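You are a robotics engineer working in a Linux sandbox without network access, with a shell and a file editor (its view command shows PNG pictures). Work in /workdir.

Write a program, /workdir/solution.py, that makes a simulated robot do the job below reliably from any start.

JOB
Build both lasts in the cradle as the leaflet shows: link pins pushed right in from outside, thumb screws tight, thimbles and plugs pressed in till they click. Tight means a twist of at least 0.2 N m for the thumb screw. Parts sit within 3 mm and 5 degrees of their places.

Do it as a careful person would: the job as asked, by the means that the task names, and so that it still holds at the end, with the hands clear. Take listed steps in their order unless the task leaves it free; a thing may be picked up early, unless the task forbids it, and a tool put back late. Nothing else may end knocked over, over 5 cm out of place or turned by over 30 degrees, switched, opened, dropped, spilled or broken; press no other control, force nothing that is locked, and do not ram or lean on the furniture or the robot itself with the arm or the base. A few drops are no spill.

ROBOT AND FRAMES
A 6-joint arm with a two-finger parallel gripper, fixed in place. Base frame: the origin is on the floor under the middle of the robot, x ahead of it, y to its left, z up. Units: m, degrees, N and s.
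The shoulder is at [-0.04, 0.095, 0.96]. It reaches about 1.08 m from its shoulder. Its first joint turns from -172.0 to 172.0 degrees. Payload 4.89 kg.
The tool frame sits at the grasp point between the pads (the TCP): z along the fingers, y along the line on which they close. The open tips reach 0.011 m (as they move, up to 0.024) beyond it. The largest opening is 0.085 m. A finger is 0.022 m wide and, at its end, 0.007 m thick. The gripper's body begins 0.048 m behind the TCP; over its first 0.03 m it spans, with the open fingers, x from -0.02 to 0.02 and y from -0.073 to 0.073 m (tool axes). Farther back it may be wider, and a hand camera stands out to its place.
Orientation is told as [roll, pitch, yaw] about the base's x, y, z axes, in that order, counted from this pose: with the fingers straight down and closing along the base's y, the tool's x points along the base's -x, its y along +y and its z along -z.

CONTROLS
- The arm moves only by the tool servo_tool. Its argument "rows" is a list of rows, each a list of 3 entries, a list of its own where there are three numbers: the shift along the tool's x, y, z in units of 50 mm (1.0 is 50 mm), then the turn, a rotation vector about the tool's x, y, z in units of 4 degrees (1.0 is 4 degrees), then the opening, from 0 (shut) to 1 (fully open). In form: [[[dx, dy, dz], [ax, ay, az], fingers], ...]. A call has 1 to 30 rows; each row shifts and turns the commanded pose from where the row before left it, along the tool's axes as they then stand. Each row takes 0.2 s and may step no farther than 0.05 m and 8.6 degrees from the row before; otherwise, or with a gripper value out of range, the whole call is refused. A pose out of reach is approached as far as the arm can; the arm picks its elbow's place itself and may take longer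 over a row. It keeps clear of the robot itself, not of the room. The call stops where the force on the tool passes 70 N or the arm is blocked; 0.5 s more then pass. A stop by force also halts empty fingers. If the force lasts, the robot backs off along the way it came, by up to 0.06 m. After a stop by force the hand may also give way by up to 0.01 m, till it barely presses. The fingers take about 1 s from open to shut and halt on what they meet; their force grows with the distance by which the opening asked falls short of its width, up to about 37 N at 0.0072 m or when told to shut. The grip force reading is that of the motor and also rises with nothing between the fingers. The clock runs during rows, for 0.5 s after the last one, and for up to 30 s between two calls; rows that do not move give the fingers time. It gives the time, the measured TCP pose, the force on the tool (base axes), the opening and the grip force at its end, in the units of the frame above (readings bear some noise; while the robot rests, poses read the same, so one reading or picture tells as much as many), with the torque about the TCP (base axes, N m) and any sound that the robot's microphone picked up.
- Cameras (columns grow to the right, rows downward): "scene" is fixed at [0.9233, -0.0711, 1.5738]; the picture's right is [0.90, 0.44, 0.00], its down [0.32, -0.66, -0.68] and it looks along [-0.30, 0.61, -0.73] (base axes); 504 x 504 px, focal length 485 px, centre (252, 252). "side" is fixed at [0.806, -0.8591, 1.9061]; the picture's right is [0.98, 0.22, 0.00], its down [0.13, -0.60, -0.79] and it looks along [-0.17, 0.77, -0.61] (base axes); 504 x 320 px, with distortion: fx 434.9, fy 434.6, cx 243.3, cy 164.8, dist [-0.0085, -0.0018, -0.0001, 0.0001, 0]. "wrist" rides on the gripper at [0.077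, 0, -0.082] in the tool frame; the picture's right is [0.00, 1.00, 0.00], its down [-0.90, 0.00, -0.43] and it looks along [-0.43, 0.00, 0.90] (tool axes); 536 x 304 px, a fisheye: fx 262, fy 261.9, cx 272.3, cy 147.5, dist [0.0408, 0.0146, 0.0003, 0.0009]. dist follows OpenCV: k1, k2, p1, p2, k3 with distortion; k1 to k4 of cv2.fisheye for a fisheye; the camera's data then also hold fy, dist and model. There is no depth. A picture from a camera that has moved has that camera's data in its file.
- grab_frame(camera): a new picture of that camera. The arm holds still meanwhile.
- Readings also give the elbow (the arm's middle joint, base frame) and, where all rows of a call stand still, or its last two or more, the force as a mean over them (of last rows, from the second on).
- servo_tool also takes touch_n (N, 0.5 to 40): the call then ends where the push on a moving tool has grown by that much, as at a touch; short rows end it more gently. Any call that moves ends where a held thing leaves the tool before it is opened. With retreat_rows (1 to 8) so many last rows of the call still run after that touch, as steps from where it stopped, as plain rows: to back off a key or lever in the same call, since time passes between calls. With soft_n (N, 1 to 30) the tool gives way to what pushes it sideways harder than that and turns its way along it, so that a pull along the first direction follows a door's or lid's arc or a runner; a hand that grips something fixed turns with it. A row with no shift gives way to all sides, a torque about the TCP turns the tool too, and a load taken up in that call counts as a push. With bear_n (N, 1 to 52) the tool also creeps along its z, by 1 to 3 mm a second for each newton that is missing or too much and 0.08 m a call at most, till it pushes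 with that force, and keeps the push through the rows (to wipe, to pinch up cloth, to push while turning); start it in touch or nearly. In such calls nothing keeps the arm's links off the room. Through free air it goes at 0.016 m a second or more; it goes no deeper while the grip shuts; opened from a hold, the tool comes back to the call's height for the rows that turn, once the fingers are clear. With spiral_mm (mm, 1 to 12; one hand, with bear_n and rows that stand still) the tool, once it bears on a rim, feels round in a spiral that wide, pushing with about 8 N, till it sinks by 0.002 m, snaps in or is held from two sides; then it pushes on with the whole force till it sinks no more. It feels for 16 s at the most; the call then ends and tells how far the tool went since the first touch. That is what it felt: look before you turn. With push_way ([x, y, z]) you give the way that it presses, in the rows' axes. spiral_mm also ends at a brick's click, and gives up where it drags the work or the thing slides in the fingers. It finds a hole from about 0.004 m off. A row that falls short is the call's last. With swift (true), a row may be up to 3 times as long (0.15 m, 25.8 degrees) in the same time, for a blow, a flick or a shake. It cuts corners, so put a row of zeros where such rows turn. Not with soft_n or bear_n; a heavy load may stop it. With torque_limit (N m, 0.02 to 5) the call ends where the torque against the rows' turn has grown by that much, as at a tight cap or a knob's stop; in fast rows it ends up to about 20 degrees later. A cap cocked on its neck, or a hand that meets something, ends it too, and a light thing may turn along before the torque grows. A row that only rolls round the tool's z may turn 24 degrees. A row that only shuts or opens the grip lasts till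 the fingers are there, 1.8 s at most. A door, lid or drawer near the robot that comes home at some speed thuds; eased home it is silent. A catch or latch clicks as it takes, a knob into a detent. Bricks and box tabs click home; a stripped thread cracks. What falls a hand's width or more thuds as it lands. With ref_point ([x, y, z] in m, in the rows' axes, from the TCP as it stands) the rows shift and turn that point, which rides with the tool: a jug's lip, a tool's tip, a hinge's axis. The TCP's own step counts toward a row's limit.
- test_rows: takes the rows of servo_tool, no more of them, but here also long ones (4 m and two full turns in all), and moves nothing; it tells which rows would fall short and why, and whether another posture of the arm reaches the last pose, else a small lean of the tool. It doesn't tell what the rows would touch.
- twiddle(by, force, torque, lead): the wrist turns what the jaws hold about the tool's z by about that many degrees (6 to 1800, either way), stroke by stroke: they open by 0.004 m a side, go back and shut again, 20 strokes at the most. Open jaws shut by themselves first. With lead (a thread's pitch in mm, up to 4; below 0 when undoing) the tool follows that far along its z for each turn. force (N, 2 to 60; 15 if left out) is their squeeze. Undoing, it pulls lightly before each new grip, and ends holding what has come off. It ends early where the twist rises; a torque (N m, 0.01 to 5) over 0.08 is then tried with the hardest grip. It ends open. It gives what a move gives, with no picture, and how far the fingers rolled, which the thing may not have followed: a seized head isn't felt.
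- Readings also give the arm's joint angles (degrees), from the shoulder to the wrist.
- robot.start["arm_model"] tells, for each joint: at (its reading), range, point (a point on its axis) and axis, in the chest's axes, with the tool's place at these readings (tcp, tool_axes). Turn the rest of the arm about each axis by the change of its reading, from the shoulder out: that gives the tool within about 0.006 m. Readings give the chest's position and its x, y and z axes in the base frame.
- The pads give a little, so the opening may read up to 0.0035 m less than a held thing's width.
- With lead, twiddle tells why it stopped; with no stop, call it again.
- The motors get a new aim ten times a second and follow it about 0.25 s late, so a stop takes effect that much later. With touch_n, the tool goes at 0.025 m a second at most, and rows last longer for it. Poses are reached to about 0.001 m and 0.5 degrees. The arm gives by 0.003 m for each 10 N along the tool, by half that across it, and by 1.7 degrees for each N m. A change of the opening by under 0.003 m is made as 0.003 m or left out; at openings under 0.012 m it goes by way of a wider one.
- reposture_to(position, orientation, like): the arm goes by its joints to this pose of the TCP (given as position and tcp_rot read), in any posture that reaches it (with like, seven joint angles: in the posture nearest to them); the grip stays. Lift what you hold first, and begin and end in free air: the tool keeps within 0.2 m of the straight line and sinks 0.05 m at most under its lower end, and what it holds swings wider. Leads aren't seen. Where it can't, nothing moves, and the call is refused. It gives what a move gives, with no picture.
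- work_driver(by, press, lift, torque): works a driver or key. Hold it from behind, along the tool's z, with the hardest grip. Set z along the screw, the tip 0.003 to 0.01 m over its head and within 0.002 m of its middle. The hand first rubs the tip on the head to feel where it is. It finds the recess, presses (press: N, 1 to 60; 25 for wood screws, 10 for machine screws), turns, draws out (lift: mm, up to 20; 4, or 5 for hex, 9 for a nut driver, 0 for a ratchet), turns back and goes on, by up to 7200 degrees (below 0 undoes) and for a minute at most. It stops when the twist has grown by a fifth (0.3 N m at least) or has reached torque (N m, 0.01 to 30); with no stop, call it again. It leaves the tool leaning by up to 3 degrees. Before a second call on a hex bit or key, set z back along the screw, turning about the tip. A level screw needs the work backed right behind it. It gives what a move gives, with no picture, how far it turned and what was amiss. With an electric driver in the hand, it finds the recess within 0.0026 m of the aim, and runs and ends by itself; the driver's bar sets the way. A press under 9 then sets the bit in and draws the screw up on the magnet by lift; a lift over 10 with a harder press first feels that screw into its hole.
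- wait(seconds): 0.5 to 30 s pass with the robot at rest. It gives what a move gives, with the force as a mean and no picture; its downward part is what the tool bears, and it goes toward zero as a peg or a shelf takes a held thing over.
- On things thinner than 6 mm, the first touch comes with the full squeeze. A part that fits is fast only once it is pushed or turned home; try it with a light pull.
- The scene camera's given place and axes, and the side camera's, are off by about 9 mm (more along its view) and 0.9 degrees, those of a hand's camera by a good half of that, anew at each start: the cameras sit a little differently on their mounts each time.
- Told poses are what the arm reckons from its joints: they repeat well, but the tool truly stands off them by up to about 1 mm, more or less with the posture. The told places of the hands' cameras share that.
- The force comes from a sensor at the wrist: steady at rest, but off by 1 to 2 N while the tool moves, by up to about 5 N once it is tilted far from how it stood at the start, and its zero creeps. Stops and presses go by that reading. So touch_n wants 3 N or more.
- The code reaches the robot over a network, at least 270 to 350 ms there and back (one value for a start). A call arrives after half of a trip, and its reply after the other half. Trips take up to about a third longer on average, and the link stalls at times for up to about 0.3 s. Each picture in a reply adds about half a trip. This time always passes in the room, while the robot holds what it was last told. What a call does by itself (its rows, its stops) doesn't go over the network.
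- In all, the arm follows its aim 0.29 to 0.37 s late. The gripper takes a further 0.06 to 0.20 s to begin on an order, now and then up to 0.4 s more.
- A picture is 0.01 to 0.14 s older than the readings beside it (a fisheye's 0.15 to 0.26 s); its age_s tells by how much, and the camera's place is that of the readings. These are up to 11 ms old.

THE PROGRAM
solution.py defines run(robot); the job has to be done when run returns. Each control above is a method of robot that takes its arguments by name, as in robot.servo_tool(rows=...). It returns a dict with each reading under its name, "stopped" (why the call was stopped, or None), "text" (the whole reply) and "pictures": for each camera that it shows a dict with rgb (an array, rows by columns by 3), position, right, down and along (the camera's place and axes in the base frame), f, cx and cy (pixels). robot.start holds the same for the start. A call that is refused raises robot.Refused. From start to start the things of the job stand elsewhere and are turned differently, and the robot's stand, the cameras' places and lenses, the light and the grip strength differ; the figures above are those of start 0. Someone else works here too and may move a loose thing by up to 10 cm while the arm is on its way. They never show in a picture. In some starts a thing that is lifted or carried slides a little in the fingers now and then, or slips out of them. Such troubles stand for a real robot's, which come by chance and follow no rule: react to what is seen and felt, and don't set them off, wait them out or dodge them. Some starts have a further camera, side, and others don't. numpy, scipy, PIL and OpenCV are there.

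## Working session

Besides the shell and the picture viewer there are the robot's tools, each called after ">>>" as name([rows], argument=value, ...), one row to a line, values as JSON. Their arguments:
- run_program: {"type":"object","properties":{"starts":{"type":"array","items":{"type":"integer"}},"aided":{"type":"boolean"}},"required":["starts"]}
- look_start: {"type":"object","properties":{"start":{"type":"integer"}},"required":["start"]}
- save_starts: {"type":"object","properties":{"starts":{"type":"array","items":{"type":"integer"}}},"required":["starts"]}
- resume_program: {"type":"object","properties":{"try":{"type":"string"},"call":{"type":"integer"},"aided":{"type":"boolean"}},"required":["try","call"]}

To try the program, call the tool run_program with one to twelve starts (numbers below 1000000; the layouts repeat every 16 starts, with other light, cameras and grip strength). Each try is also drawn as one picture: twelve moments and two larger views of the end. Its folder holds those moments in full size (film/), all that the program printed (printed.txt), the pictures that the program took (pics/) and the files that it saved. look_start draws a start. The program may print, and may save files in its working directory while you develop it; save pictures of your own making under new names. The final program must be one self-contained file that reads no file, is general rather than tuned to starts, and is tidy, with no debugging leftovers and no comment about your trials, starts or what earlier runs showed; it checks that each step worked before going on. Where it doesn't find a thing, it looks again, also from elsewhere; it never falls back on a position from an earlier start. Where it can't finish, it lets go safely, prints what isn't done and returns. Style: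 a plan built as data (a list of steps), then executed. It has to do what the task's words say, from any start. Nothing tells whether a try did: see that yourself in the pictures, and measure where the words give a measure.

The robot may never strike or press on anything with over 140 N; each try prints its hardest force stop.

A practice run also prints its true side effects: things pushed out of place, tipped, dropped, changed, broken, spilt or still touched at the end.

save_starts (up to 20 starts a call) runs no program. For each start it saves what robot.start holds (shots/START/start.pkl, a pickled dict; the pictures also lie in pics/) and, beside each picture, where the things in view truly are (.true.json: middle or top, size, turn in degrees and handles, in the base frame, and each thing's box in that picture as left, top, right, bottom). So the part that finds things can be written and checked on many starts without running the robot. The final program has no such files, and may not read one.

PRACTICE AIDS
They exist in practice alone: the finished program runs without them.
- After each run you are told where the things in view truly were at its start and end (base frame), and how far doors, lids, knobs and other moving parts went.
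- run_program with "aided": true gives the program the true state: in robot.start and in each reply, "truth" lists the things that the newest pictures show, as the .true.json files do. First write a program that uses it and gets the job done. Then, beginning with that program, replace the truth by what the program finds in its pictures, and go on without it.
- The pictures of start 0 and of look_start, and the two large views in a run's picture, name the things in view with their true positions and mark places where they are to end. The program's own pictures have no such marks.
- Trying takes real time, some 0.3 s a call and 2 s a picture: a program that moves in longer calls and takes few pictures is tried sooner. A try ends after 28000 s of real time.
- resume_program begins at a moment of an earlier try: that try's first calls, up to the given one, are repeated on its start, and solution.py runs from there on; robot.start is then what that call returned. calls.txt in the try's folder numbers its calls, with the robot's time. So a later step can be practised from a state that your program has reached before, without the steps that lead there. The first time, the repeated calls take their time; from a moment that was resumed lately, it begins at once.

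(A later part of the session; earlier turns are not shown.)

```bash
cd /workdir; cat src/[a-d]_*.py
```

```text
"""Builds a pair of shoe lasts in their cradle, in the order of the leaflet.

The things are found by fitting their known shapes to the hand camera's pictures.
Lengths are in metres, angles in degrees; the tables of shapes are in millimetres.
"""
import contextlib
import copy
import functools
import itertools
import math
import re
from collections import Counter
from dataclasses import dataclass

import cv2
import numpy as np
from scipy.spatial import ConvexHull
from scipy.spatial.transform import Rotation

MM = 1e-3
BENCH_Z = 0.74
X, Y, Z = np.eye(3)
FINGERS_DOWN = np.diag([-1.0, 1.0, -1.0, 1.0])


class Trouble(Exception):
    """A step did not work."""


# ---------------------------------------------------------------- frames

def frame(p=(0, 0, 0), yaw=0.0, pitch=0.0, roll=0.0):
    T = np.eye(4)
    T[:3, :3] = Rotation.from_euler("xyz", [roll, pitch, yaw], degrees=True).as_matrix()
    T[:3, 3] = p
    return T


def mm(x=0.0, y=0.0, z=0.0, **turns):
    return frame((x * MM, y * MM, z * MM), **turns)


def nudge(v):
    """The frame of a shift in mm and a rotation vector in degrees."""
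    T = np.eye(4)
    T[:3, :3] = cv2.Rodrigues(np.radians(np.asarray(v[3:6], float)))[0]
    T[:3, 3] = np.asarray(v[:3]) * MM
    return T


def spin(turn):
    """The frame of a rotation vector in degrees."""
    return nudge(np.r_[0, 0, 0, turn])


def offset(A, B):
    """Where B stands in A: the shift in mm and the rotation vector in degrees."""
    D = inv(A) @ B
    return np.r_[D[:3, 3] / MM, Rotation.from_matrix(D[:3, :3]).as_rotvec(degrees=True)]


def inv(T):
    U = np.eye(4)
    U[:3, :3] = T[:3, :3].T
    U[:3, 3] = -T[:3, :3].T @ T[:3, 3]
    return U


def apply(T, points):
    return np.asarray(points, float) @ T[:3, :3].T + T[:3, 3]


def shifted(T, by):
    U = T.copy()
    U[:3, 3] += by
    return U


def heading(T):
    return math.degrees(math.atan2(T[1, 0], T[0, 0]))


def angle(a, b):
    return np.degrees(np.arccos(np.clip((a * b).sum(-1), -1, 1)))


def unit(v):
    return v / (np.linalg.norm(v, axis=-1, keepdims=True) + 1e-12)


def wrap(turn):
    return (turn + 180.0) % 360.0 - 180.0


def norm(v):
    return float(np.linalg.norm(v))


# ---------------------------------------------------------------- shapes

# A last's frame lies on the sole, in the joint between heel part and forepart, x towards the toe.
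# Each row is a cross-section: x, its middle's y, its height, and its half widths at LEVELS of that height.
LEVELS = np.array([0, 0.12, 0.3, 0.5, 0.7, 0.88, 1.0])
RIGHT_FOREPART = [
    (0, 0, 50, 21.5, 24.4, 25.1, 25.0, 24.0, 22.5, 21.1),
    (12, 0, 50, 23.3, 25.9, 26.5, 26.2, 25.0, 23.6, 22.3),
    (28, 0, 50, 26.8, 29.2, 30.0, 29.4, 27.7, 26.3, 24.2),
    (45, 0.4, 50, 31.9, 34.8, 35.5, 34.6, 32.6, 29.2, 26.3),
    (57, 0.7, 50, 36.0, 39.1, 39.4, 38.0, 34.5, 30.3, 27.0),
    (66, 1.0, 50, 37.6, 40.4, 40.6, 38.9, 35.0, 29.1, 24.2),
    (66.2, 1.0, 56.9, 37.6, 40.6, 40.5, 38.0, 32.3, 24.1, 13.3),
    (80, 1.7, 50.8, 37.4, 40.0, 39.8, 37.7, 31.6, 22.1, 12.2),
    (95, 2.5, 45.4, 36.4, 38.6, 38.4, 36.3, 30.3, 20.3, 11.9),
    (110, 3.5, 40.9, 31.6, 34.3, 34.6, 33.0, 28.0, 19.5, 11.9),
    (124, 4.6, 34.8, 24.8, 28.1, 28.6, 28.0, 25.0, 19.7, 13.3),
    (136, 5.6, 32.3, 14.8, 18.8, 21.3, 21.1, 18.8, 14.2, 6.8),
    (144, 6.4, 26.5, 5.1, 8.0, 12.4, 13.6, 12.7, 9.9, 4.2),
    (148.8, 7.0, 20.4, 0.3, 0.6, 3.1, 4.8, 4.2, 3.7, 2.0)]
HEEL_PART = [
    (-93.5, 0, 63.8, 0.5, 5.2, 7.6, 7.5, 6.2, 4.8, 1.0),
    (-92, 0, 73.2, 1.4, 10.7, 11.1, 9.5, 7.7, 6.6, 5.2),
    (-86, 0, 90, 16.6, 18.6, 18.4, 16.2, 12.9, 10.4, 9.1),
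    (-78, 0, 95, 20.0, 23.5, 23.3, 20.6, 16.2, 12.6, 10.9),
    (-68, 0, 95, 23.4, 26.7, 26.4, 23.7, 18.5, 15.1, 12.9),
    (-55, 0, 95, 24.0, 27.7, 27.5, 24.5, 19.5, 15.4, 13.4),
    (-40, 0, 95, 24.3, 28.2, 27.8, 25.0, 19.6, 15.4, 13.4),
    (-39.8, 0, 50, 24.3, 27.0, 28.4, 28.0, 26.8, 25.7, 23.9),
    (-26, 0, 50, 23.6, 26.2, 27.6, 26.9, 26.1, 24.8, 23.6),
    (-12, 0, 50, 22.4, 24.7, 26.0, 26.0, 24.8, 23.3, 22.3),
    (0, 0, 50, 21.5, 23.7, 25.3, 25.1, 24.0, 22.4, 21.2)]
CONE_BLOCK = [
    (0, 0, 45, 23.8, 22.7, 20.4, 18.3, 16.3, 14.5, 13.3),
    (15, 0, 45, 23.2, 21.7, 19.7, 18.0, 16.0, 14.9, 12.9),
    (30, 0, 44.2, 21.7, 20.5, 19.0, 17.5, 16.3, 14.3, 12.5),
    (42, 0, 43.2, 21.2, 20.5, 19.6, 18.2, 16.2, 13.8, 12.2),
    (54, 0, 38.3, 22.5, 22.0, 20.8, 18.3, 16.0, 13.9, 12.2),
    (66, 0, 31.0, 23.9, 23.3, 21.1, 19.0, 16.8, 14.3, 11.1),
    (76, 0, 25.4, 25.0, 24.0, 22.3, 20.2, 17.5, 13.8, 9.6),
    (76.2, 0, 16.5, 25.1, 24.2, 23.0, 21.8, 20.6, 18.4, 17.0),
    (88, 0, 15.7, 26.6, 26.0, 24.3, 21.8, 19.4, 17.3, 14.7),
    (97, 0, 11.8, 26.5, 25.5, 23.5, 21.5, 18.1, 14.6, 12.3),
    (105.5, 0, 7.3, 23.8, 23.3, 20.9, 18.4, 15.8, 12.5, 10.1)]

# A colour is a weighting of white-balanced red, green and blue, and the least share of the
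# brightest of the three that it has on the thing.
GREEN = (-0.8, 1.0, -0.2), 0.17
WOOD = (1.0, -0.2, -0.8), 0.17
YELLOW = (0.3, 0.35, -1.0), 0.12
DARK = (-0.5, -0.3, -0.2), None
HOLE = (0.0, -1.0, 0.0), None
STEEL = None, None  # mirrors what is round it, so any edge may be its own


class Shape:
    """A closed mesh through rings of corners, with the rims of its dark holes and slots."""

    def __init__(self, rings, colour, marks=()):
        rings = np.asarray(rings, float) * MM
        count, m = rings.shape[:2]
        self.colour, self.corners, self.ring = colour, rings.reshape(-1, 3), m
        faces = []
        for i in range(count - 1):
            for k in range(m):
                a, b = i * m + k, i * m + (k + 1) % m
                c, d = b + m, a + m
                faces += [(a, b, c), (a, c, d)] if k < m // 2 else [(a, b, d), (b, c, d)]
        last = (count - 1) * m
        for k in range(1, m - 1):
            faces += [(0, k + 1, k), (last, last + k, last + k + 1)]
        self.faces = np.array(faces)
        sides = {}
        for f, face in enumerate(faces):
            for k in range(3):
                sides.setdefault(tuple(sorted((face[k], face[k - 1]))), []).extend((f, face[k - 2]))
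        self.edges = np.array([ends + tuple(beside) for ends, beside in sides.items()])
        self.base = self.corners[self.faces[:, 0]]
        self.side1, self.side2 = (self.corners[self.faces[:, k]] - self.base for k in (1, 2))
        self.normals = np.cross(self.side1, self.side2)
        self.marks = [np.vstack(column) for column in zip(*marks)]
        self.middle = (self.corners.min(0) + self.corners.max(0)) / 2
        self.radius = np.linalg.norm(self.corners - self.middle, axis=1).max()
        self.skin = self._skin()

    def _skin(self, gap=5 * MM):
        """Points all over the surface."""
        points = []
        for a, u, v in zip(self.base, self.side1, self.side2):
            n = math.ceil(max(norm(u), norm(v)) / gap)
            i, j = np.nonzero(np.add.outer(np.arange(n + 1), np.arange(n + 1)) <= n)
            points.append(a + np.outer(i, u) / n + np.outer(j, v) / n)
        points = np.vstack(points)
        return points[np.unique(np.round(points / (0.8 * gap)), axis=0, return_index=True)[1]]

    def hit(self, eye, rays):
        """The multiple of each ray at which it first meets the shape."""
        s = eye - self.base
        det = -(rays @ self.normals.T)
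        det[np.abs(det) < 1e-15] = 1e-15
        u, v = rays @ np.cross(self.side2, s).T / det, rays @ np.cross(s, self.side1).T / det
        t = (s * self.normals).sum(1) / det
        return np.where((u >= 0) & (v >= 0) & (u + v <= 1) & (t > 0), t, np.inf).min(1)

    def buries(self, points, depth):
        """Whether one of the points lies deeper than that inside the shape."""
        eyes = self.middle + np.vstack([np.eye(3), -np.eye(3)])
        return np.all([self.hit(eye, points - eye) < 1 - depth for eye in eyes], 0).any()

    def outline(self, eye):
        """Points of the outline seen from eye, with the way along it and the way out of it."""
        if self.colour is None:
            return np.zeros((3, 0, 3))
        front = ((eye - self.base) * self.normals).sum(1) > 0
        edges = self.edges[front[self.edges[:, 2]] != front[self.edges[:, 4]]]
        along = self.corners[edges[:, 1]] - self.corners[edges[:, 0]]
        lengths = np.linalg.norm(along, axis=1)
        counts = np.floor(lengths / (0.015 * norm(eye - self.middle)) + 0.7).astype(int)
        share = np.concatenate([np.zeros(0)] + [(np.arange(n) + 0.5) / n for n in counts if n])
        edges, along = np.repeat(edges, counts, 0), np.repeat(along, counts, 0)
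        points = self.corners[edges[:, 0]] + share[:, None] * along
        out = unit(np.cross(along, points - eye))
        out *= -np.sign(((self.corners[edges[:, 3]] - points) * out).sum(1))[:, None]
        free = np.isinf(self.hit(eye, points + 0.4 * MM * out - eye))
        return points[free], unit(along[free]), out[free]

    def rims(self, eye):
        """Like outline, for the rims of the holes and slots that face eye."""
        if not self.marks:
            return np.zeros((3, 0, 3))
        points, along, out, facing = self.marks
        seen = ((unit(eye - points) * facing).sum(1) > 0.45) & (self.hit(eye, points - eye) > 0.96)
        return points[seen], along[seen], out[seen]


def loft(sections, mirror=1):
    rings = []
    for x, middle, height, *half in sections:
        y = mirror * middle + np.r_[half, -np.array(half[::-1])]
        rings.append(np.c_[np.full(len(y), x), y, height * np.r_[LEVELS, LEVELS[::-1]]])
    return rings


def turned(profile, sides=20):
    """Rings about z for a list of (z, radius)."""
    a = np.arange(sides) * 2 * np.pi / sides
    return [np.c_[r * np.cos(a), r * np.sin(a), np.full(sides, z)] for z, r in profile]


def slab(length, width, low, high, corner, bevel=0.1):
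    rings = []
    for z, less in ((low, 0), (high - bevel, 0), (high, bevel)):
        a, b = length / 2 - less, width / 2 - less
        half = [(a, corner - b), (a, b - corner), (a - corner, b), (corner - a, b)]
        rings.append([(x, y, z) for x, y in half + [(-x, -y) for x, y in half]])
    return rings


def hole(middle, radius, facing=Z):
    a = np.linspace(0, 2 * np.pi, max(12, int(4 * radius)), endpoint=False)
    out = np.outer(np.cos(a), X) + np.outer(np.sin(a), np.cross(facing, X))
    return (np.array(middle) + radius * out) * MM, np.cross(facing, out), out, np.tile(facing, (len(a), 1))


def slot(end):
    """The rims of the link plate's slot, from the joint to its end."""
    way = np.sign(end)
    points = [(x, y, 50) for y in (3.5, -3.5) for x in np.linspace(4 * way, end - 3 * way, 8)]
    points += [(end, y, 50) for y in (-1, 0, 1)]
    out = np.array([Y] * 8 + [-Y] * 8 + [way * X] * 3)
    return np.array(points) * MM, np.cross(Z, out), out, np.tile(Z, (len(out), 1))


def pad(side):
    """The end of a finger, with the rims of its black face."""
    points = [(x, 0, 0) for x in np.linspace(-9, 9, 10)] + [(-11, 0, z) for z in np.linspace(-24, -2, 12)]
    out = np.array([Z] * 10 + [-X] * 12)
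    rims = np.array(points) * MM, np.cross(Y, out), out, np.tile(unit(X - Z), (len(out), 1))
    rings = [[(x, side * y, z) for x, y in ((11, 0), (11, 7), (-11, 7), (-11, 0))] for z in (-38, 0)]
    return Shape(rings, None, [rims])


LEFT, RIGHT = 1, -1
PIN_X, PIN_Z, SCREW_X, PLUG_X, PLUG_Y, THIMBLE_X = 17.5, 35.0, 45.7, 104.6, -3.1, -60.8
CONE_X, CONE_HOLE_X, SHELF_Z, CRADLE_Z, TRAY_Z = -39.5, 85.2, 50.0, 8.0, 22.0
JOINT_X, LAST_Y, THREAD_PITCH = -27.5, 60.0, 1.25


def forepart(side):
    return Shape(loft(RIGHT_FOREPART, -side), GREEN, [
        slot(29.3), hole((SCREW_X, 0, 50), 4.0), hole((PLUG_X, PLUG_Y * side, 39), 4.1),
        hole((PIN_X, 25.8, PIN_Z), 3.4, Y), hole((PIN_X, -25.8, PIN_Z), 3.4, -Y)])


SHAPES = {
    "cradle": Shape(slab(290, 250, -CRADLE_Z, 0, 2, 1.3), DARK),
    "tray": Shape(slab(150, 150, 0, TRAY_Z, 2), WOOD),
    "left forepart": forepart(LEFT),
    "right forepart": forepart(RIGHT),
    "heel part": Shape(loft(HEEL_PART), GREEN, [
        slot(-29.3), hole((THIMBLE_X, 0, 95), 7.2),
        hole((-PIN_X, 24.4, PIN_Z), 3.4, Y), hole((-PIN_X, -24.4, PIN_Z), 3.4, -Y)]),
    "cone block": Shape(loft(CONE_BLOCK), GREEN, [hole((CONE_HOLE_X, 0, 15.9), 4.4)]),
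    # The frame of a piece of hardware lies in the middle of its top, or of its head's end.
    "link plate": Shape(apply(frame((0, 0, -22), roll=90), slab(58, 44, -3, 3, 1.8)), STEEL,
                        [hole((x, y, -31), 3.0, Y * np.sign(y)) for x in (-PIN_X, PIN_X) for y in (-3, 3)]),
    "link pin": Shape(apply(frame(pitch=-90), turned(
        [(-61, 2.2), (-60, 2.75), (-13.1, 2.75), (-13, 6.3), (-12, 7), (-1, 7), (0, 6.3)])), STEEL),
    "thumb screw": Shape(turned(
        [(-57, 3.5), (-56, 4), (-35.1, 4), (-35, 7), (-13.1, 7), (-13, 13), (-0.7, 13), (0, 12.4)]), YELLOW),
    "thimble": Shape(turned([(-36, 6.8), (-6.1, 6.8), (-6, 10.5), (0, 10.5)]), STEEL),
    "plug": Shape(turned([(-22, 4), (-12.1, 4), (-12, 8), (-1, 8), (0, 7)]), YELLOW),
    # The fittings of the cradle and the trays.
    "peg": Shape(turned([(0, 4), (16, 4), (20, 2)], 8), STEEL),
    "pin support": Shape(slab(6, 16, TRAY_Z, 36, 0.5), WOOD),
    "tray slot": Shape(slab(59, 7, TRAY_Z - 1, TRAY_Z, 0.5), DARK),
    "tray hole": Shape(turned([(TRAY_Z - 1, 7), (TRAY_Z, 7)], 10), DARK),
}

WOODEN = ("left forepart", "right forepart", "heel part", "cone block")
ROUND = {"link pin": X, "thumb screw": Z, "thimble": Z, "plug": Z}
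FLAT = ("cradle", "tray")
OPEN_PADS = [(pad(side), mm(0, 42.6 * side, 11)) for side in (1, -1)]

PEGS = [(-93, 28), (-93, -28), (-93, 93), (-93, -93), (-61, 27.5), (-61, -27.5), (-61, 93.3), (-61, -93.3),
        (12.6, 21), (12.6, -21), (12.6, 99.2), (12.6, -99.2), (83, 16.6), (83, -16.6), (82.6, 96.8), (82.6, -96.8),
        (-128, 56.4), (-127.6, -64)]

# What each tray holds, and where.
IN_TRAY = [("link plate", mm(-30.3, -49, 54)), ("link pin", mm(-67.3, 1.5, 33.8)),
           ("link pin", mm(-67.3, 47.6, 33.8)), ("thumb screw", mm(45, 45, 62.3)),
           ("thimble", mm(45, -2, 42)), ("plug", mm(45, -47, 34))]
TRAY_FITTINGS = ([("tray slot", mm(-30.3, -49))] + [("tray hole", mm(45, y)) for y in (45, -2, -47)]
                 + [("pin support", mm(x, y)) for x in (-48.5, -22) for y in (1.5, 47.6)])

PARTS = Counter(WOODEN + ("heel part", "cone block") + 2 * tuple(kind for kind, _ in IN_TRAY))


@dataclass(eq=False)
class Thing:
    kind: str
    T: np.ndarray
    tray: "Thing" = None
    in_tray: np.ndarray = None
    unsure: bool = False  # set down in an unusual way and not seen since
    built: bool = False
    side: int = 0

    @property
    def shape(self):
        return SHAPES[self.kind]

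    @property
    def middle(self):
        return apply(self.T, self.shape.middle)

    @property
    def corners(self):
        return apply(self.T, self.shape.corners)


# ---------------------------------------------------------------- pictures

class View:
    """A picture with its camera. mount is the camera's true frame in its told one."""
< truncated lines 364-630 >
...."""
    chart = Chart(cradle, 0.19, 0.17)
    rgb, shown = chart.look(view, -CRADLE_Z * MM)
    rgb = rgb[shown & ((abs(chart.x) > 0.165) | (abs(chart.y) > 0.145))]
    tint = np.median(rgb[rgb.min(1) > np.median(rgb.min(1))], 0)
    return tint / tint.mean()


def calibrate(views, cradle):
    """Fits the hand camera's mount and the cradle's frame together to views of the cradle and the open fingers."""
    tool = np.mean([inv(view.told) @ view.tool for view in views], 0)
    bare = [view.unmasked() for view in views]

    def sights(v):
        back, plate = inv(nudge(v[:6])), cradle @ nudge(v[6:])
        return ([(view, SHAPES["cradle"], back @ inv(view.told) @ plate) for view in views]
                + [(view, shape, back @ tool @ T) for view in bare for shape, T in OPEN_PADS])

    result = fit(sights, (8, 8, 10, 1.5, 1.5, 1.5, 20, 20, 1.5, 0.3, 0.3, 5), 16)
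    result.T = cradle @ nudge(result.values[6:] * (1, 1, 1, 0, 0, 1))
    return result


def coloured_share(shape, T, views):
    """How much of a shape at T the views show in its colour."""
    points = apply(T, shape.middle + 0.85 * (shape.skin[::5] - shape.middle))
    hits = []
    for view in views:
        uv = view.project(points)
        hits += list(has_colour(view.sample(uv), shape.colour)[view.shows(uv)])
    return np.mean(hits) if hits else 0.0


def overlap(shape, T, other, U):
    """The share of a shape's surface that lies over another's ground plan."""
    plan = cv2.convexHull(np.float32(apply(U, other.corners)[:, :2] / MM))
    points = apply(T, shape.skin[::9])[:, :2] / MM
    return np.mean([cv2.pointPolygonTest(plan, tuple(p), False) > 0 for p in points])


def search(kind, views, chart, count):
    """The likeliest places of a shape that stands on the bench, as fits, the best first."""
    shape = SHAPES[kind]
    top, layers = shape.corners[:, 2].max(), []
    for z in top * np.array([0.9] if kind == "tray" else [0.15, 0.45, 0.75]):
        looks = [chart.look(view, z) for view in views]
        seen = sum(shown for _, shown in looks)
        coloured = sum(shown & has_colour(rgb, shape.colour) for rgb, shown in looks)
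        layers.append(((coloured / (seen + 0.1)) ** 3, shape.skin[shape.skin[:, 2] > z] - shape.middle * (1, 1, 0)))
    yaws = np.arange(0.0, 90 if kind == "tray" else 360, 7.5)
    fits = []
    for score, T in chart.search(layers, yaws, count, 0.04, 0.4):
        if score > 0.15:
            result = locate(shape, T @ frame(-shape.middle * (1, 1, 0)), views, reach=7)
            result.merit = coloured_share(shape, result.T, views)
            fits.append(result)
    return sorted(fits, key=lambda f: -f.support * f.merit)


# ---------------------------------------------------------------- things that have fallen

def contours(image, faint):
    """For each pixel, how clear an edge it lies on, as a vector at twice the edge's angle."""
    image = cv2.GaussianBlur(image, (0, 0), 0.7)
    gx, gy = (np.atleast_3d(cv2.Sobel(image, -1, *order, scale=0.125)) for order in ((1, 0), (0, 1)))
    xx, yy, xy = (gx * gx).sum(-1), (gy * gy).sum(-1), (gx * gy).sum(-1)
    return np.dstack([xx - yy, 2 * xy]) / (xx + yy + faint ** 2)[..., None]


def unexplained(view, colour, things):
    """What the known things do not account for in a view: two maps of edges, and one of a colour."""
    edges, tint = contours(np.log(np.abs(view.rgb) + 12), 0.06), np.zeros(view.hidden.shape)
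    if colour is STEEL:
        edges[has_colour(cv2.blur(view.rgb, (2, 2)), GREEN)] = 0
    else:
        tint += 2 * has_colour(view.rgb, colour) - 1
    for thing in things:
        mask = view.silhouette(thing.shape, thing.T)
        wide, core = (grow(mask, np.ones((3, 3))) > 0 for grow in (cv2.dilate, cv2.erode))
        alike = (thing.kind in WOODEN) == (colour is GREEN) and thing.kind not in FLAT
        edges[wide if alike else wide & ~core] *= 0.3
        if thing.kind not in FLAT:
            tint[wide & (alike | (tint < 0))] = 0
    return np.float32(np.dstack([edges, tint]) * (cv2.dilate(view.hidden, np.ones((5, 5))) == 0)[..., None])


def oddness(points, views, colour, things):
    """How much of what the known things do not account for the views show at a grid of points."""
    total, seen = 0, 0
    for view in views:
        signs, uv = unexplained(view, colour, things), view.project(points)
        odd = signs[..., 0] ** 2 + signs[..., 1] ** 2 if colour is STEEL else np.maximum(signs[..., 2], 0)
        weight = view.shows(uv) / np.linalg.norm(points - view.T[:3, 3], axis=-1) ** 2
        total += weight * cv2.remap(cv2.blur(odd, (3, 3)), np.float32(uv), None, cv2.INTER_LINEAR)
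        seen += weight
    return total / (seen + 1)


def attitudes(kind):
    """Turns of a shape, evenly spread, that differ in its looks."""
    if kind in ROUND:
        axis, count, rolls = ROUND[kind], 450, [0]
    elif kind in WOODEN:
        axis, count, rolls = Z, 110, range(0, 360, 20)
    else:
        axis, count, rolls = Y, 240, range(0, 180, 12)
    ways = [frame(yaw=137.508 * k, pitch=math.degrees(math.acos(1 - (2 * k + 1) / count)))
            for k in range(count // 2 if axis is Y else count)]
    return [way @ frame(yaw=roll) @ spin(90 * np.cross(axis, Z)) for way in ways for roll in rolls]


def guesses(kind, point, views, things, turns):
    """For each turn of a shape its likeliest frame near a point, as (score, frame)."""
    shape = SHAPES[kind]
    cell, half = max(shape.radius / 20, 0.9 * MM), 22
    slack = int(max(0.8 * shape.radius, 0.022) / cell)
    shifts = np.mgrid[(slice(-slack, slack + 1),) * 3].reshape(3, -1).T * cell
    shifts = shifts[np.linalg.norm(shifts, axis=1) < slack * cell]
    sights = []
    for view in views:
        wide = view.close_up(point, cell, half + slack + 3)
        column, row = np.round(wide.project(point + shifts) - half).astype(int).T
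        signs = unexplained(wide, shape.colour, things)
        sights.append((view.close_up(point, cell, half), signs, row * (2 * slack + 7) + column))
    found = []
    for turn in turns:
        T, scores = frame(point) @ turn @ frame(-shape.middle), 0
        for small, signs, at in sights:
            mask = np.float32(small.silhouette(shape, T))
            rim = contours(mask, 0.2)
            pattern = np.dstack([rim / np.hypot(*rim.T).sum(), mask / mask.sum()])
            scores = scores + cv2.matchTemplate(signs, pattern, cv2.TM_CCORR).ravel()[at] / len(sights)
        scores[shifts[:, 2] + apply(T, shape.corners)[:, 2].min() < BENCH_Z - 3 * cell] = -1
        found.append((scores.max(), shifted(T, shifts[scores.argmax()])))
    return found


def settled(shape, T, levels):
    """T, laid on the side of the shape that is down and on one of some levels; None if it is not nearly so."""
    sides = ConvexHull(shape.corners - shape.middle).equations
    down, middle = sides[:, :3] @ T[:3, :3].T, apply(T, shape.middle)
    if angle(down, -Z).min() > 12:
        return None
    k = (-sides[:, 3] + (angle(down, -Z) > 12)).argmin()
    k = (-sides[:, 3] + (angle(down, down[k]) > 6)).argmin()
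    rise = min(np.asarray(levels) - sides[k, 3] - middle[2], key=abs)
    if abs(rise) > 6 * MM:
        return None
    return frame(middle + rise * Z) @ spin(angle(down[k], -Z) * unit(np.cross(Z, down[k]))) @ frame(-middle) @ T


def fit_lying(kind, frames, views, levels):
    """The fits that start from some frames, free or laid on a level, the best first."""
    shape, reach = SHAPES[kind], 10 if kind in WOODEN else 4
    if kind == "link plate":
        frames = frames + [T @ mm(z=-44, roll=180) for T in frames]
    free = [locate(shape, T, views, (5, 5, 5, 10, 10, 10), reach) for T in frames]
    rests = [settled(shape, result.T, levels) for result in free]
    flat = [locate(shape, T, views, (5, 5, 0, 0, 0, 10), reach, np.eye(4)) for T in rests if T is not None]
    if kind == "link pin":  # too thin to tell its slope by its outline
        free = [result for result, T in zip(free, rests)
                if T is None or np.abs(apply(T, shape.corners) - apply(result.T, shape.corners))[:, 2].max() > 4.5 * MM]
    for fits, credit in ((free, 1), (flat, 1.25)):
        for result in fits:
            result.merit = credit * result.count * result.support ** 2
    return sorted(free + flat, key=lambda result: -result.merit)


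# ---------------------------------------------------------------- the hand

FULL_OPENING, SHOULDER, WRIST_RADIUS = 0.085, np.array([0.06, 0, 0.96]), 0.068
CAMERA_AT, CAMERA_WAY = np.array([0.077, 0, -0.0812]), unit(np.array([-0.43, 0, 0.90]))


def wrist_axes(T):
    """For a frame of the tool: the wrist's middle, and the ways into it from the two joints before it."""
    wrist = T[:3, 3] - 0.242 * T[:3, 2]
    x, y = wrist[:2] - SHOULDER[:2]
    swing = math.atan2(y, x) - math.asin(min(1, 0.1333 / math.hypot(x, y)))
    sideways = np.array([-math.sin(swing), math.cos(swing), 0])
    return wrist, unit(np.cross(T[:3, 2], sideways)), sideways


def wrist_joints(T):
    wrist, link, sideways = wrist_axes(T)
    return np.array([wrist, wrist - 0.0997 * link, wrist - 0.0997 * link - 0.1333 * sideways])


def span(T):
    """How far the arm has to stretch."""
    return norm(wrist_joints(T)[2] - SHOULDER)


def last_joint(T):
    link = wrist_axes(T)[1]
    return math.degrees(math.atan2(link @ T[:3, 1], -link @ T[:3, 0]))


def in_reach(T):
    return T[2, 2] < -0.45 and 0.25 < span(T) < 0.808 and abs(last_joint(T)) < 171


def pulled_in(T):
    """T, drawn towards the robot as far as the arm needs."""
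    while span(T) > 0.803:
        T = shifted(T, -0.005 * unit(T[:3, 3] * (1, 1, 0)))
    return T


def between(A, B, step, turn=8.0):
    """Frames from A to B along a straight line, turning the way that the last joint allows."""
    roll_a, roll_b = last_joint(A), last_joint(B)
    A, B = A @ frame(yaw=-roll_a), B @ frame(yaw=-roll_b)
    whole = offset(A, B)
    count = max(1, math.ceil(norm(whole[:3]) * MM / step), math.ceil(norm(whole[3:] + Z * (roll_b - roll_a)) / turn))
    return [A @ nudge(whole * s) @ frame(yaw=roll_a + s * (roll_b - roll_a)) for s in np.arange(1, count + 1) / count]


def tip_reach(opening):
    """How far the finger tips stand beyond the tool's frame."""
    return np.interp(opening / MM, (0, 20, 40, 55, 70, 81, 85), (24.2, 24.3, 23, 20.3, 16.8, 13, 11)) * MM


def box(x, y, z):
    """The corners of a box, from its three ranges in mm."""
    return np.array([(a, b, c) for a in x for b in y for c in z]) * MM


def finger_boxes(opening):
    """The ranges in mm that the pads and their links take up in the tool's frame."""
    half, tip = opening / 2 / MM, tip_reach(opening) / MM
    one = [((-11, 11), (half, half + 8), (tip - 38, tip)),
           ((-14, 14), (half + 2, half + 22), (tip - 50, tip - 30)),
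           ((-19, 19), (half - 1, half + 31), (-70, tip - 44))]
    return np.array(one + [(x, (-y[1], -y[0]), z) for x, y, z in one])


BODY = np.array([((-20, 20), (-30, 30), (-70, -48)),     # the palm
                 ((-42, 42), (-45, 45), (-200, -64)),    # the gripper's housing
                 ((40, 106), (-22, 22), (-130, -72))])   # the camera


@functools.cache
def hand_boxes(*openings):
    """The ranges in mm that the hand takes up with its fingers at some openings in mm, and their corners."""
    boxes = np.vstack([BODY] + [finger_boxes(opening * MM) for opening in openings])
    return boxes, np.array([box(*ranges) for ranges in boxes])


def within(points, boxes, margin):
    """Whether a point comes within a margin of one of the boxes, all in mm."""
    low, high = boxes[..., 0] - margin, boxes[..., 1] + margin
    points = points[((points > low.min(0)) & (points < high.max(0))).all(1), None]
    return ((points > low) & (points < high)).all(2).any()


class Hand:
    """Moves the tool between frames and keeps the latest readings."""

    def __init__(self, robot):
        self.robot, self.clicks, self.slipped = robot, 0, False
        self.note(robot.start)
        self.aim, self.asked = self.pose, min(self.opening, FULL_OPENING)
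        self.white, self.mount = np.ones(3), np.eye(4)

    def note(self, reply):
        roll, pitch, yaw = reply["tcp_rot"]
        self.pose = frame(reply["position"], yaw, pitch, roll) @ FINGERS_DOWN
        self.force, self.moment = np.array(reply["force"]), np.array(reply["moment"])
        self.opening, self.stopped = reply["opening"], reply["stopped"]
        self.clicks += bool(re.search(r"heard:.*(snap|click)", reply["text"]))
        self.slipped |= "left the tool" in (self.stopped or "")

    def _near(self, T):
        miss = offset(self.pose, T)
        return norm(miss[:3]) < 2 and norm(miss[3:]) < 1.5

    def _send(self, path, **feel):
        steps = [offset(a, b) for a, b in zip(path, path[1:])]
        rows = [[(v[:3] / 50).tolist(), (v[3:] / 4).tolist(), self.asked / FULL_OPENING] for v in steps]
        self.note(self.robot.servo_tool(rows=rows, **feel))

    def go(self, *goals, opening=None, step=0.045, rest=2, **feel):
        """Moves through the goals; feel holds the options of servo_tool. Tells whether it went all the way."""
        if opening is not None:
            self.asked = opening
        path = [self.aim]
        for goal in goals:
            path += between(path[-1], goal, step)
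        end = path[-1]
        path += [end] * rest
        for first in range(0, len(path) - 1, 30):
            self._send(path[first:first + 31], **feel)
            if self.stopped:
                break
        if not (self.stopped or feel or self._near(end)):
            self._send([end] * 5)
        self.aim = self.pose
        if self.stopped or norm(offset(self.pose, end)[:3]) > 4:
            return False
        # The motors' aim persists between calls, and the tool rests within half a millimetre of it.
        self.aim = self.pose @ nudge(np.clip(offset(self.pose, end), -0.35, 0.35))
        self.aim[:3, 3] = np.clip(end[:3, 3], self.pose[:3, 3] - 0.55 * MM, self.pose[:3, 3] + 0.55 * MM)
        return True

    def shift(self, by, **options):
        return self.go(shifted(self.aim, by), **options)

    def grip(self, opening):
        self.go(opening=opening, rest=1)
        self.slipped = False

    def twiddle(self, by, torque):
        """Turns a screw, and tells how far the fingers rolled."""
        reply = self.robot.twiddle(by=by, force=15, torque=torque, lead=math.copysign(THREAD_PITCH, by))
        self.note(reply)
        self.aim, self.asked = self.pose, min(self.opening, FULL_OPENING)
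        return abs(reply["fingers rolled"])

    def look(self):
        """A picture of the hand camera, with the fingers left out."""
        picture = self.robot.grab_frame(camera="wrist")["pictures"]["wrist"]
        view = View({**picture, "position": apply(self.pose, CAMERA_AT)}, self.white, self.mount, self.pose)
        return view.without(apply(self.pose, box(*ranges)) for ranges in finger_boxes(self.opening) + (-1.5, 1.5))
```

```bash
cd /workdir; sed -n 1,275p src/c_vision.py
```

```text
# ---------------------------------------------------------------- pictures

class View:
    """A picture with its camera. mount is the camera's true frame in its told one."""

    def __init__(self, picture, white=(1, 1, 1), mount=np.eye(4), tool=None):
        axes = np.array([picture["right"], picture["down"], picture["along"]], float).T
        self.told = frame(picture["position"])
        self.told[:3, :3] = Rotation.from_matrix(axes).as_matrix()
        self.T, self.tool = self.told @ mount, tool
        self.focal = np.array([picture["f"], picture.get("fy", picture["f"])])
        self.centre = np.array([picture["cx"], picture["cy"]])
        self.fisheye = picture.get("model") == "fisheye"
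        self.dist = np.r_[picture.get("dist", []), np.zeros(5)]
        self.rgb = (picture["rgb"] / np.asarray(white, float)).astype(np.float32)
        self.hidden, self.blockers = np.zeros(self.rgb.shape[:2], np.uint8), []

    def pixels(self, Q):
        """Where points given in the camera's frame show."""
        r = np.hypot(Q[..., 0], Q[..., 1]) + 1e-12
        t, k = np.arctan2(r, Q[..., 2]), self.dist
        t = t if self.fisheye else np.tan(np.minimum(t, 1.2))
        s = t * t
        bent = t * (1 + s * (k[0] + s * (k[1] + (s * (k[2] + s * k[3]) if self.fisheye else 0))))
        return Q[..., :2] * (bent / r)[..., None] * self.focal + self.centre

    def project(self, points):
        return self.pixels(apply(inv(self.T), points))

    def shows(self, uv, margin=4):
        size = np.array(self.hidden.shape[::-1])
        at = np.clip(np.round(uv), 0, size - 1).astype(int)
        return ((uv >= margin) & (uv < size - margin)).all(-1) & (self.hidden[at[..., 1], at[..., 0]] == 0)

    def sample(self, uv):
        flat = np.atleast_3d(uv.T).T.astype(np.float32)
        found = cv2.remap(self.rgb, flat, None, cv2.INTER_CUBIC, borderMode=cv2.BORDER_REPLICATE)
        return found.reshape(uv.shape[:-1] + (3,))

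    def without(self, bodies):
        """The view, less what the convex hulls of these sets of points cover."""
        twin = copy.copy(self)
        twin.hidden = self.hidden.copy()
        for points in bodies:
            cv2.fillConvexPoly(twin.hidden, cv2.convexHull(np.round(self.project(points)).astype(np.int32)), 1)
        return twin

    def behind(self, things):
        """The view, less what these things stand in front of."""
        twin = copy.copy(self)
        twin.blockers = [(thing.shape, inv(thing.T) @ self.T) for thing in things]
        return twin

    def sees(self, Q, colour=None):
        """Whether the way to points given in the camera's frame is free; green ones don't show before green."""
        free = np.ones(len(Q), bool)
        for shape, camera in self.blockers:
            hit = shape.hit(camera[:3, 3], Q @ camera[:3, :3].T)
            free &= np.isinf(hit) if shape.colour is colour is GREEN else hit > 0.995
        return free

    def faces(self, point):
        """Whether a point shows."""
        return self.shows(self.project([point]))[0] and self.sees(apply(inv(self.T), [point]))[0]

    def silhouette(self, shape, T):
        rings = np.round(16 * self.project(apply(T, shape.corners))).astype(np.int32).reshape(-1, shape.ring, 2)
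        mask = np.zeros_like(self.hidden)
        for k in range(len(rings) - 1):
            cv2.fillConvexPoly(mask, cv2.convexHull(rings[k:k + 2].reshape(-1, 2)), 1, shift=4)
        return mask

    def close_up(self, point, cell, half):
        """The part of the view round a point, as a plain camera that is aimed at it would show it."""
        twin, way = copy.copy(self), point - self.T[:3, 3]
        right = unit(np.cross(self.T[:3, 1], way))
        twin.T = frame(self.T[:3, 3])
        twin.T[:3, :3] = np.array([right, np.cross(unit(way), right), unit(way)]).T
        twin.fisheye, twin.dist, twin.focal, twin.centre = False, np.zeros(5), norm(way) / cell, half
        gx, gy = np.meshgrid(*[np.arange(-half, half + 1) * cell] * 2)
        uv = self.project(apply(twin.T, np.dstack([gx, gy, np.full(gx.shape, norm(way))])))
        twin.rgb, twin.hidden = self.sample(uv), np.uint8(~self.shows(uv, 1))
        return twin

    def unmasked(self):
        twin = copy.copy(self)
        twin.hidden = np.zeros_like(self.hidden)
        return twin


def has_colour(rgb, colour):
    weights, least = colour
    return rgb @ np.float32(weights) > least * (rgb.max(-1) + 10)


SLOPE = np.float32([[1, 2, 2, 1.5, 0, -1.5, -2, -2, -1]])


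@dataclass
class Edges:
    """Points of a shape and the edges found for them in one view."""
    points: np.ndarray
    found: np.ndarray
    across: np.ndarray
    sought: int


def find_edges(view, seen, curve, colour, reach):
    """Looks across a curve of a shape, up to reach pixels, for where its colour ends."""
    points, along, out = curve
    uv, ahead, aside = (view.pixels(apply(seen, points + 0.1 * MM * way)) for way in (0, along, out))
    along = unit(ahead - uv)
    across = along[:, ::-1] * (1, -1)
    across *= np.sign(((aside - uv) * across).sum(1))[:, None]
    shown = view.shows(uv) & view.shows(uv + 3 * across) & view.shows(uv - 3 * across)
    shown &= view.sees(apply(seen, points), colour)
    points, uv, along, across = points[shown], uv[shown], along[shown], across[shown]
    if not len(points):
        return Edges(points, uv, across, 0)
    steps = np.arange(-reach - 3, reach + 3.1, 0.5)
    line = uv[:, None] + steps[:, None] * across[:, None]
    rgb = sum(view.sample(line + k * along[:, None]) for k in (-1, 0, 1)) / 3
    if colour is STEEL:
        drop = np.linalg.norm(cv2.filter2D(np.log(np.abs(rgb) + 12), -1, SLOPE), axis=-1)
        fits = drop[:, 6:-6] > 0.5
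    else:
        value = rgb @ np.float32(colour[0])
        drop, inner, outer = cv2.filter2D(value, -1, SLOPE), value[:, :-12], value[:, 12:]
        fits = inner > 0.65 * outer if colour[1] is None else has_colour(rgb[:, :-12], colour) & (outer < 0.4 * inner)
    merit = np.where(fits, drop[:, 6:-6], 0) * np.exp(-0.5 * (steps[6:-6] / reach) ** 2)
    rows, i = np.arange(len(uv)), merit.argmax(1) + 6
    good = merit[rows, i - 6] > 0
    for _ in range(3):
        i = np.clip(i + (drop[rows, i + 1] > drop[rows, i]) - (drop[rows, i - 1] > drop[rows, i]), 2, len(steps) - 3)
    a, b, c = drop[rows, i - 1], drop[rows, i], drop[rows, i + 1]
    good &= (b >= a) & (b >= c)
    at = steps[i] + 0.25 * (a - c) / np.minimum(a - 2 * b + c, -1e-6)
    return Edges(points[good], (uv + at[:, None] * across)[good], across[good], len(uv))


@dataclass
class Fit:
    values: np.ndarray
    support: float  # the share of the points sought that lie on an edge
    count: int      # and their number
    T: np.ndarray = None
    merit: float = 0.0


def fit(sights, spread, reach):
    """Finds the values at which shapes lie best on the edges in the pictures.

    sights(values) lists (view, shape, the shape's frame in the camera's); the values are
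    expected within spread of zero, and the edges within reach pixels.
    """
    spread = np.asarray(spread, float)
    values, free = np.zeros(len(spread)), np.flatnonzero(spread)
    reaches = [reach]
    while reaches[-1] > 2:
        reaches.append(max(2, int(reaches[-1] * 0.65)))
    for reach in reaches + [2]:
        edges = []
        for k, (view, shape, seen) in enumerate(sights(values)):
            eye = inv(seen)[:3, 3]
            edges.append((k, 0.1, find_edges(view, seen, shape.outline(eye), shape.colour, reach)))
            edges.append((k, 0.28, find_edges(view, seen, shape.rims(eye), HOLE, min(reach, 4))))

        def misses(v):
            now = sights(v)
            return np.concatenate([((now[k][0].pixels(apply(now[k][2], e.points)) - e.found) * e.across).sum(1) - shrink
                                   for k, shrink, e in edges])

        miss = misses(values)
        slopes = np.stack([(misses(values + 0.01 * step) - miss) / 0.01 for step in np.eye(len(values))[free]], 1)
        change, prior = np.zeros(len(free)), np.diag(spread[free] ** -2.0)
        for _ in range(6):
            weights = 0.5 / (1 + ((miss + slopes @ change) / (0.25 * reach)) ** 2)
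            normal = (slopes.T * weights) @ slopes + prior
            change = -np.linalg.solve(normal, (slopes.T * weights) @ miss + prior @ values[free])
        values[free] += change
    count = int((np.abs(miss + slopes @ change) < 1.2).sum())
    return Fit(values, count / max(sum(e.sought for _, _, e in edges), 1), count)


ON_BENCH = (30, 30, 0, 0, 0, 20)


def locate(shape, T, views, spread=ON_BENCH, reach=10, axes=None):
    """Refines the frame T of a shape.

    spread tells how far it may shift and turn about its middle, in its own axes or in the given ones.
    """
    about = T.copy() if axes is None else axes.copy()
    about[:3, 3] = apply(T, shape.middle)
    back, cameras = inv(about) @ T, [inv(view.T) for view in views]

    def sights(v):
        now = about @ nudge(v) @ back
        return [(view, shape, camera @ now) for view, camera in zip(views, cameras)]

    result = fit(sights, spread, reach)
    result.T = about @ nudge(result.values) @ back
    return result


class Chart:
    """A grid over the bench, seen from above."""
    CELL = 0.005

    def __init__(self, T, half_x, half_y):
        self.T = T
        self.x, self.y = np.meshgrid(np.arange(-half_x, half_x, self.CELL), np.arange(-half_y, half_y, self.CELL))

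    def points(self, z):
        return apply(self.T, np.dstack([self.x, self.y, z + np.zeros(self.x.shape)]))

    def cells(self, points):
        """The rows and columns over which points lie."""
        at = np.round((apply(inv(self.T), points)[..., 1::-1] - (self.y[0, 0], self.x[0, 0])) / self.CELL).astype(int)
        return tuple(np.moveaxis(np.clip(at, 0, np.array(self.x.shape) - 1), -1, 0))

    def look(self, view, z):
        """The colours that a view shows at height z, and where it shows any."""
        uv = view.project(self.points(z))
        return view.sample(uv), view.shows(uv, 1)

    def stencil(self, outline, yaw, size):
        mask = np.zeros((size, size), np.uint8)
        corners = apply(frame(yaw=yaw), outline)[:, :2] / self.CELL + size // 2
        cv2.fillConvexPoly(mask, cv2.convexHull(np.round(corners * 16).astype(np.int32)), 1, shift=4)
        return mask

    def search(self, layers, yaws, count, apart, rim_weight):
        """The best places for outlines on maps, as (score, frame); layers lists (map, outline)."""
        size = 2 * int(max(np.abs(outline).max() for _, outline in layers) * 1.45 / self.CELL) + 9
        scores = []
        for yaw in yaws:
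            total, area = 0, 0
            for chart, outline in layers:
                inside = self.stencil(outline, yaw, size)
                rim = cv2.dilate(inside, np.ones((7, 7))) - cv2.dilate(inside, np.ones((3, 3)))
                kernel = np.float32(inside - rim * rim_weight * inside.sum() / rim.sum())
                total += cv2.filter2D(np.float32(chart), -1, kernel, borderType=cv2.BORDER_CONSTANT)
                area += inside.sum()
            scores.append(total / area)
        scores, found = np.array(scores), []
        for _ in range(count):
            k, j, i = np.unravel_index(scores.argmax(), scores.shape)
            found.append((scores[k, j, i], self.T @ frame((self.x[j, i], self.y[j, i], 0), yaws[k])))
            near = np.hypot(self.x - self.x[j, i], self.y - self.y[j, i]) < apart
            scores[np.abs(wrap(yaws - yaws[k])) < 50] -= 9 * near
        return found


def cradle_candidates(view):
    """Places within reach where a view shows a dark plate of the cradle's size on a light bench."""
    chart = Chart(frame((0, 0, BENCH_Z + CRADLE_Z * MM)), 1.15, 1.15)
    rgb, shown = chart.look(view, 0)
    grey, level = rgb.mean(-1), np.percentile(view.rgb.mean(-1), 75)
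    plain = rgb.max(-1) - rgb.min(-1) < 0.16 * level
    dark = plain & (grey < 0.58 * level) & (grey > 0.15 * level)
    light = grey > 0.72 * level
    radius = np.hypot(chart.x, chart.y)
    marks = shown * (radius > 0.3) * (radius < 1.12) * (1.0 * dark - 1.0 * light)
    found = chart.search([(marks, SHAPES["cradle"].corners)], np.arange(-90.0, 90, 5), 3, 0.15, 1.0)
    toes_away = [(score, T if T[:3, 0] @ T[:3, 3] > 0 else T @ frame(yaw=180)) for score, T in found]
    return [(score, T) for score, T in toes_away if score > 0.7]


def bench_white(view, cradle):
    """The tint of the bench in a strip round the cradle."""
    chart = Chart(cradle, 0.19, 0.17)
    rgb, shown = chart.look(view, -CRADLE_Z * MM)
    rgb = rgb[shown & ((abs(chart.x) > 0.165) | (abs(chart.y) > 0.145))]
    tint = np.median(rgb[rgb.min(1) > np.median(rgb.min(1))], 0)
```

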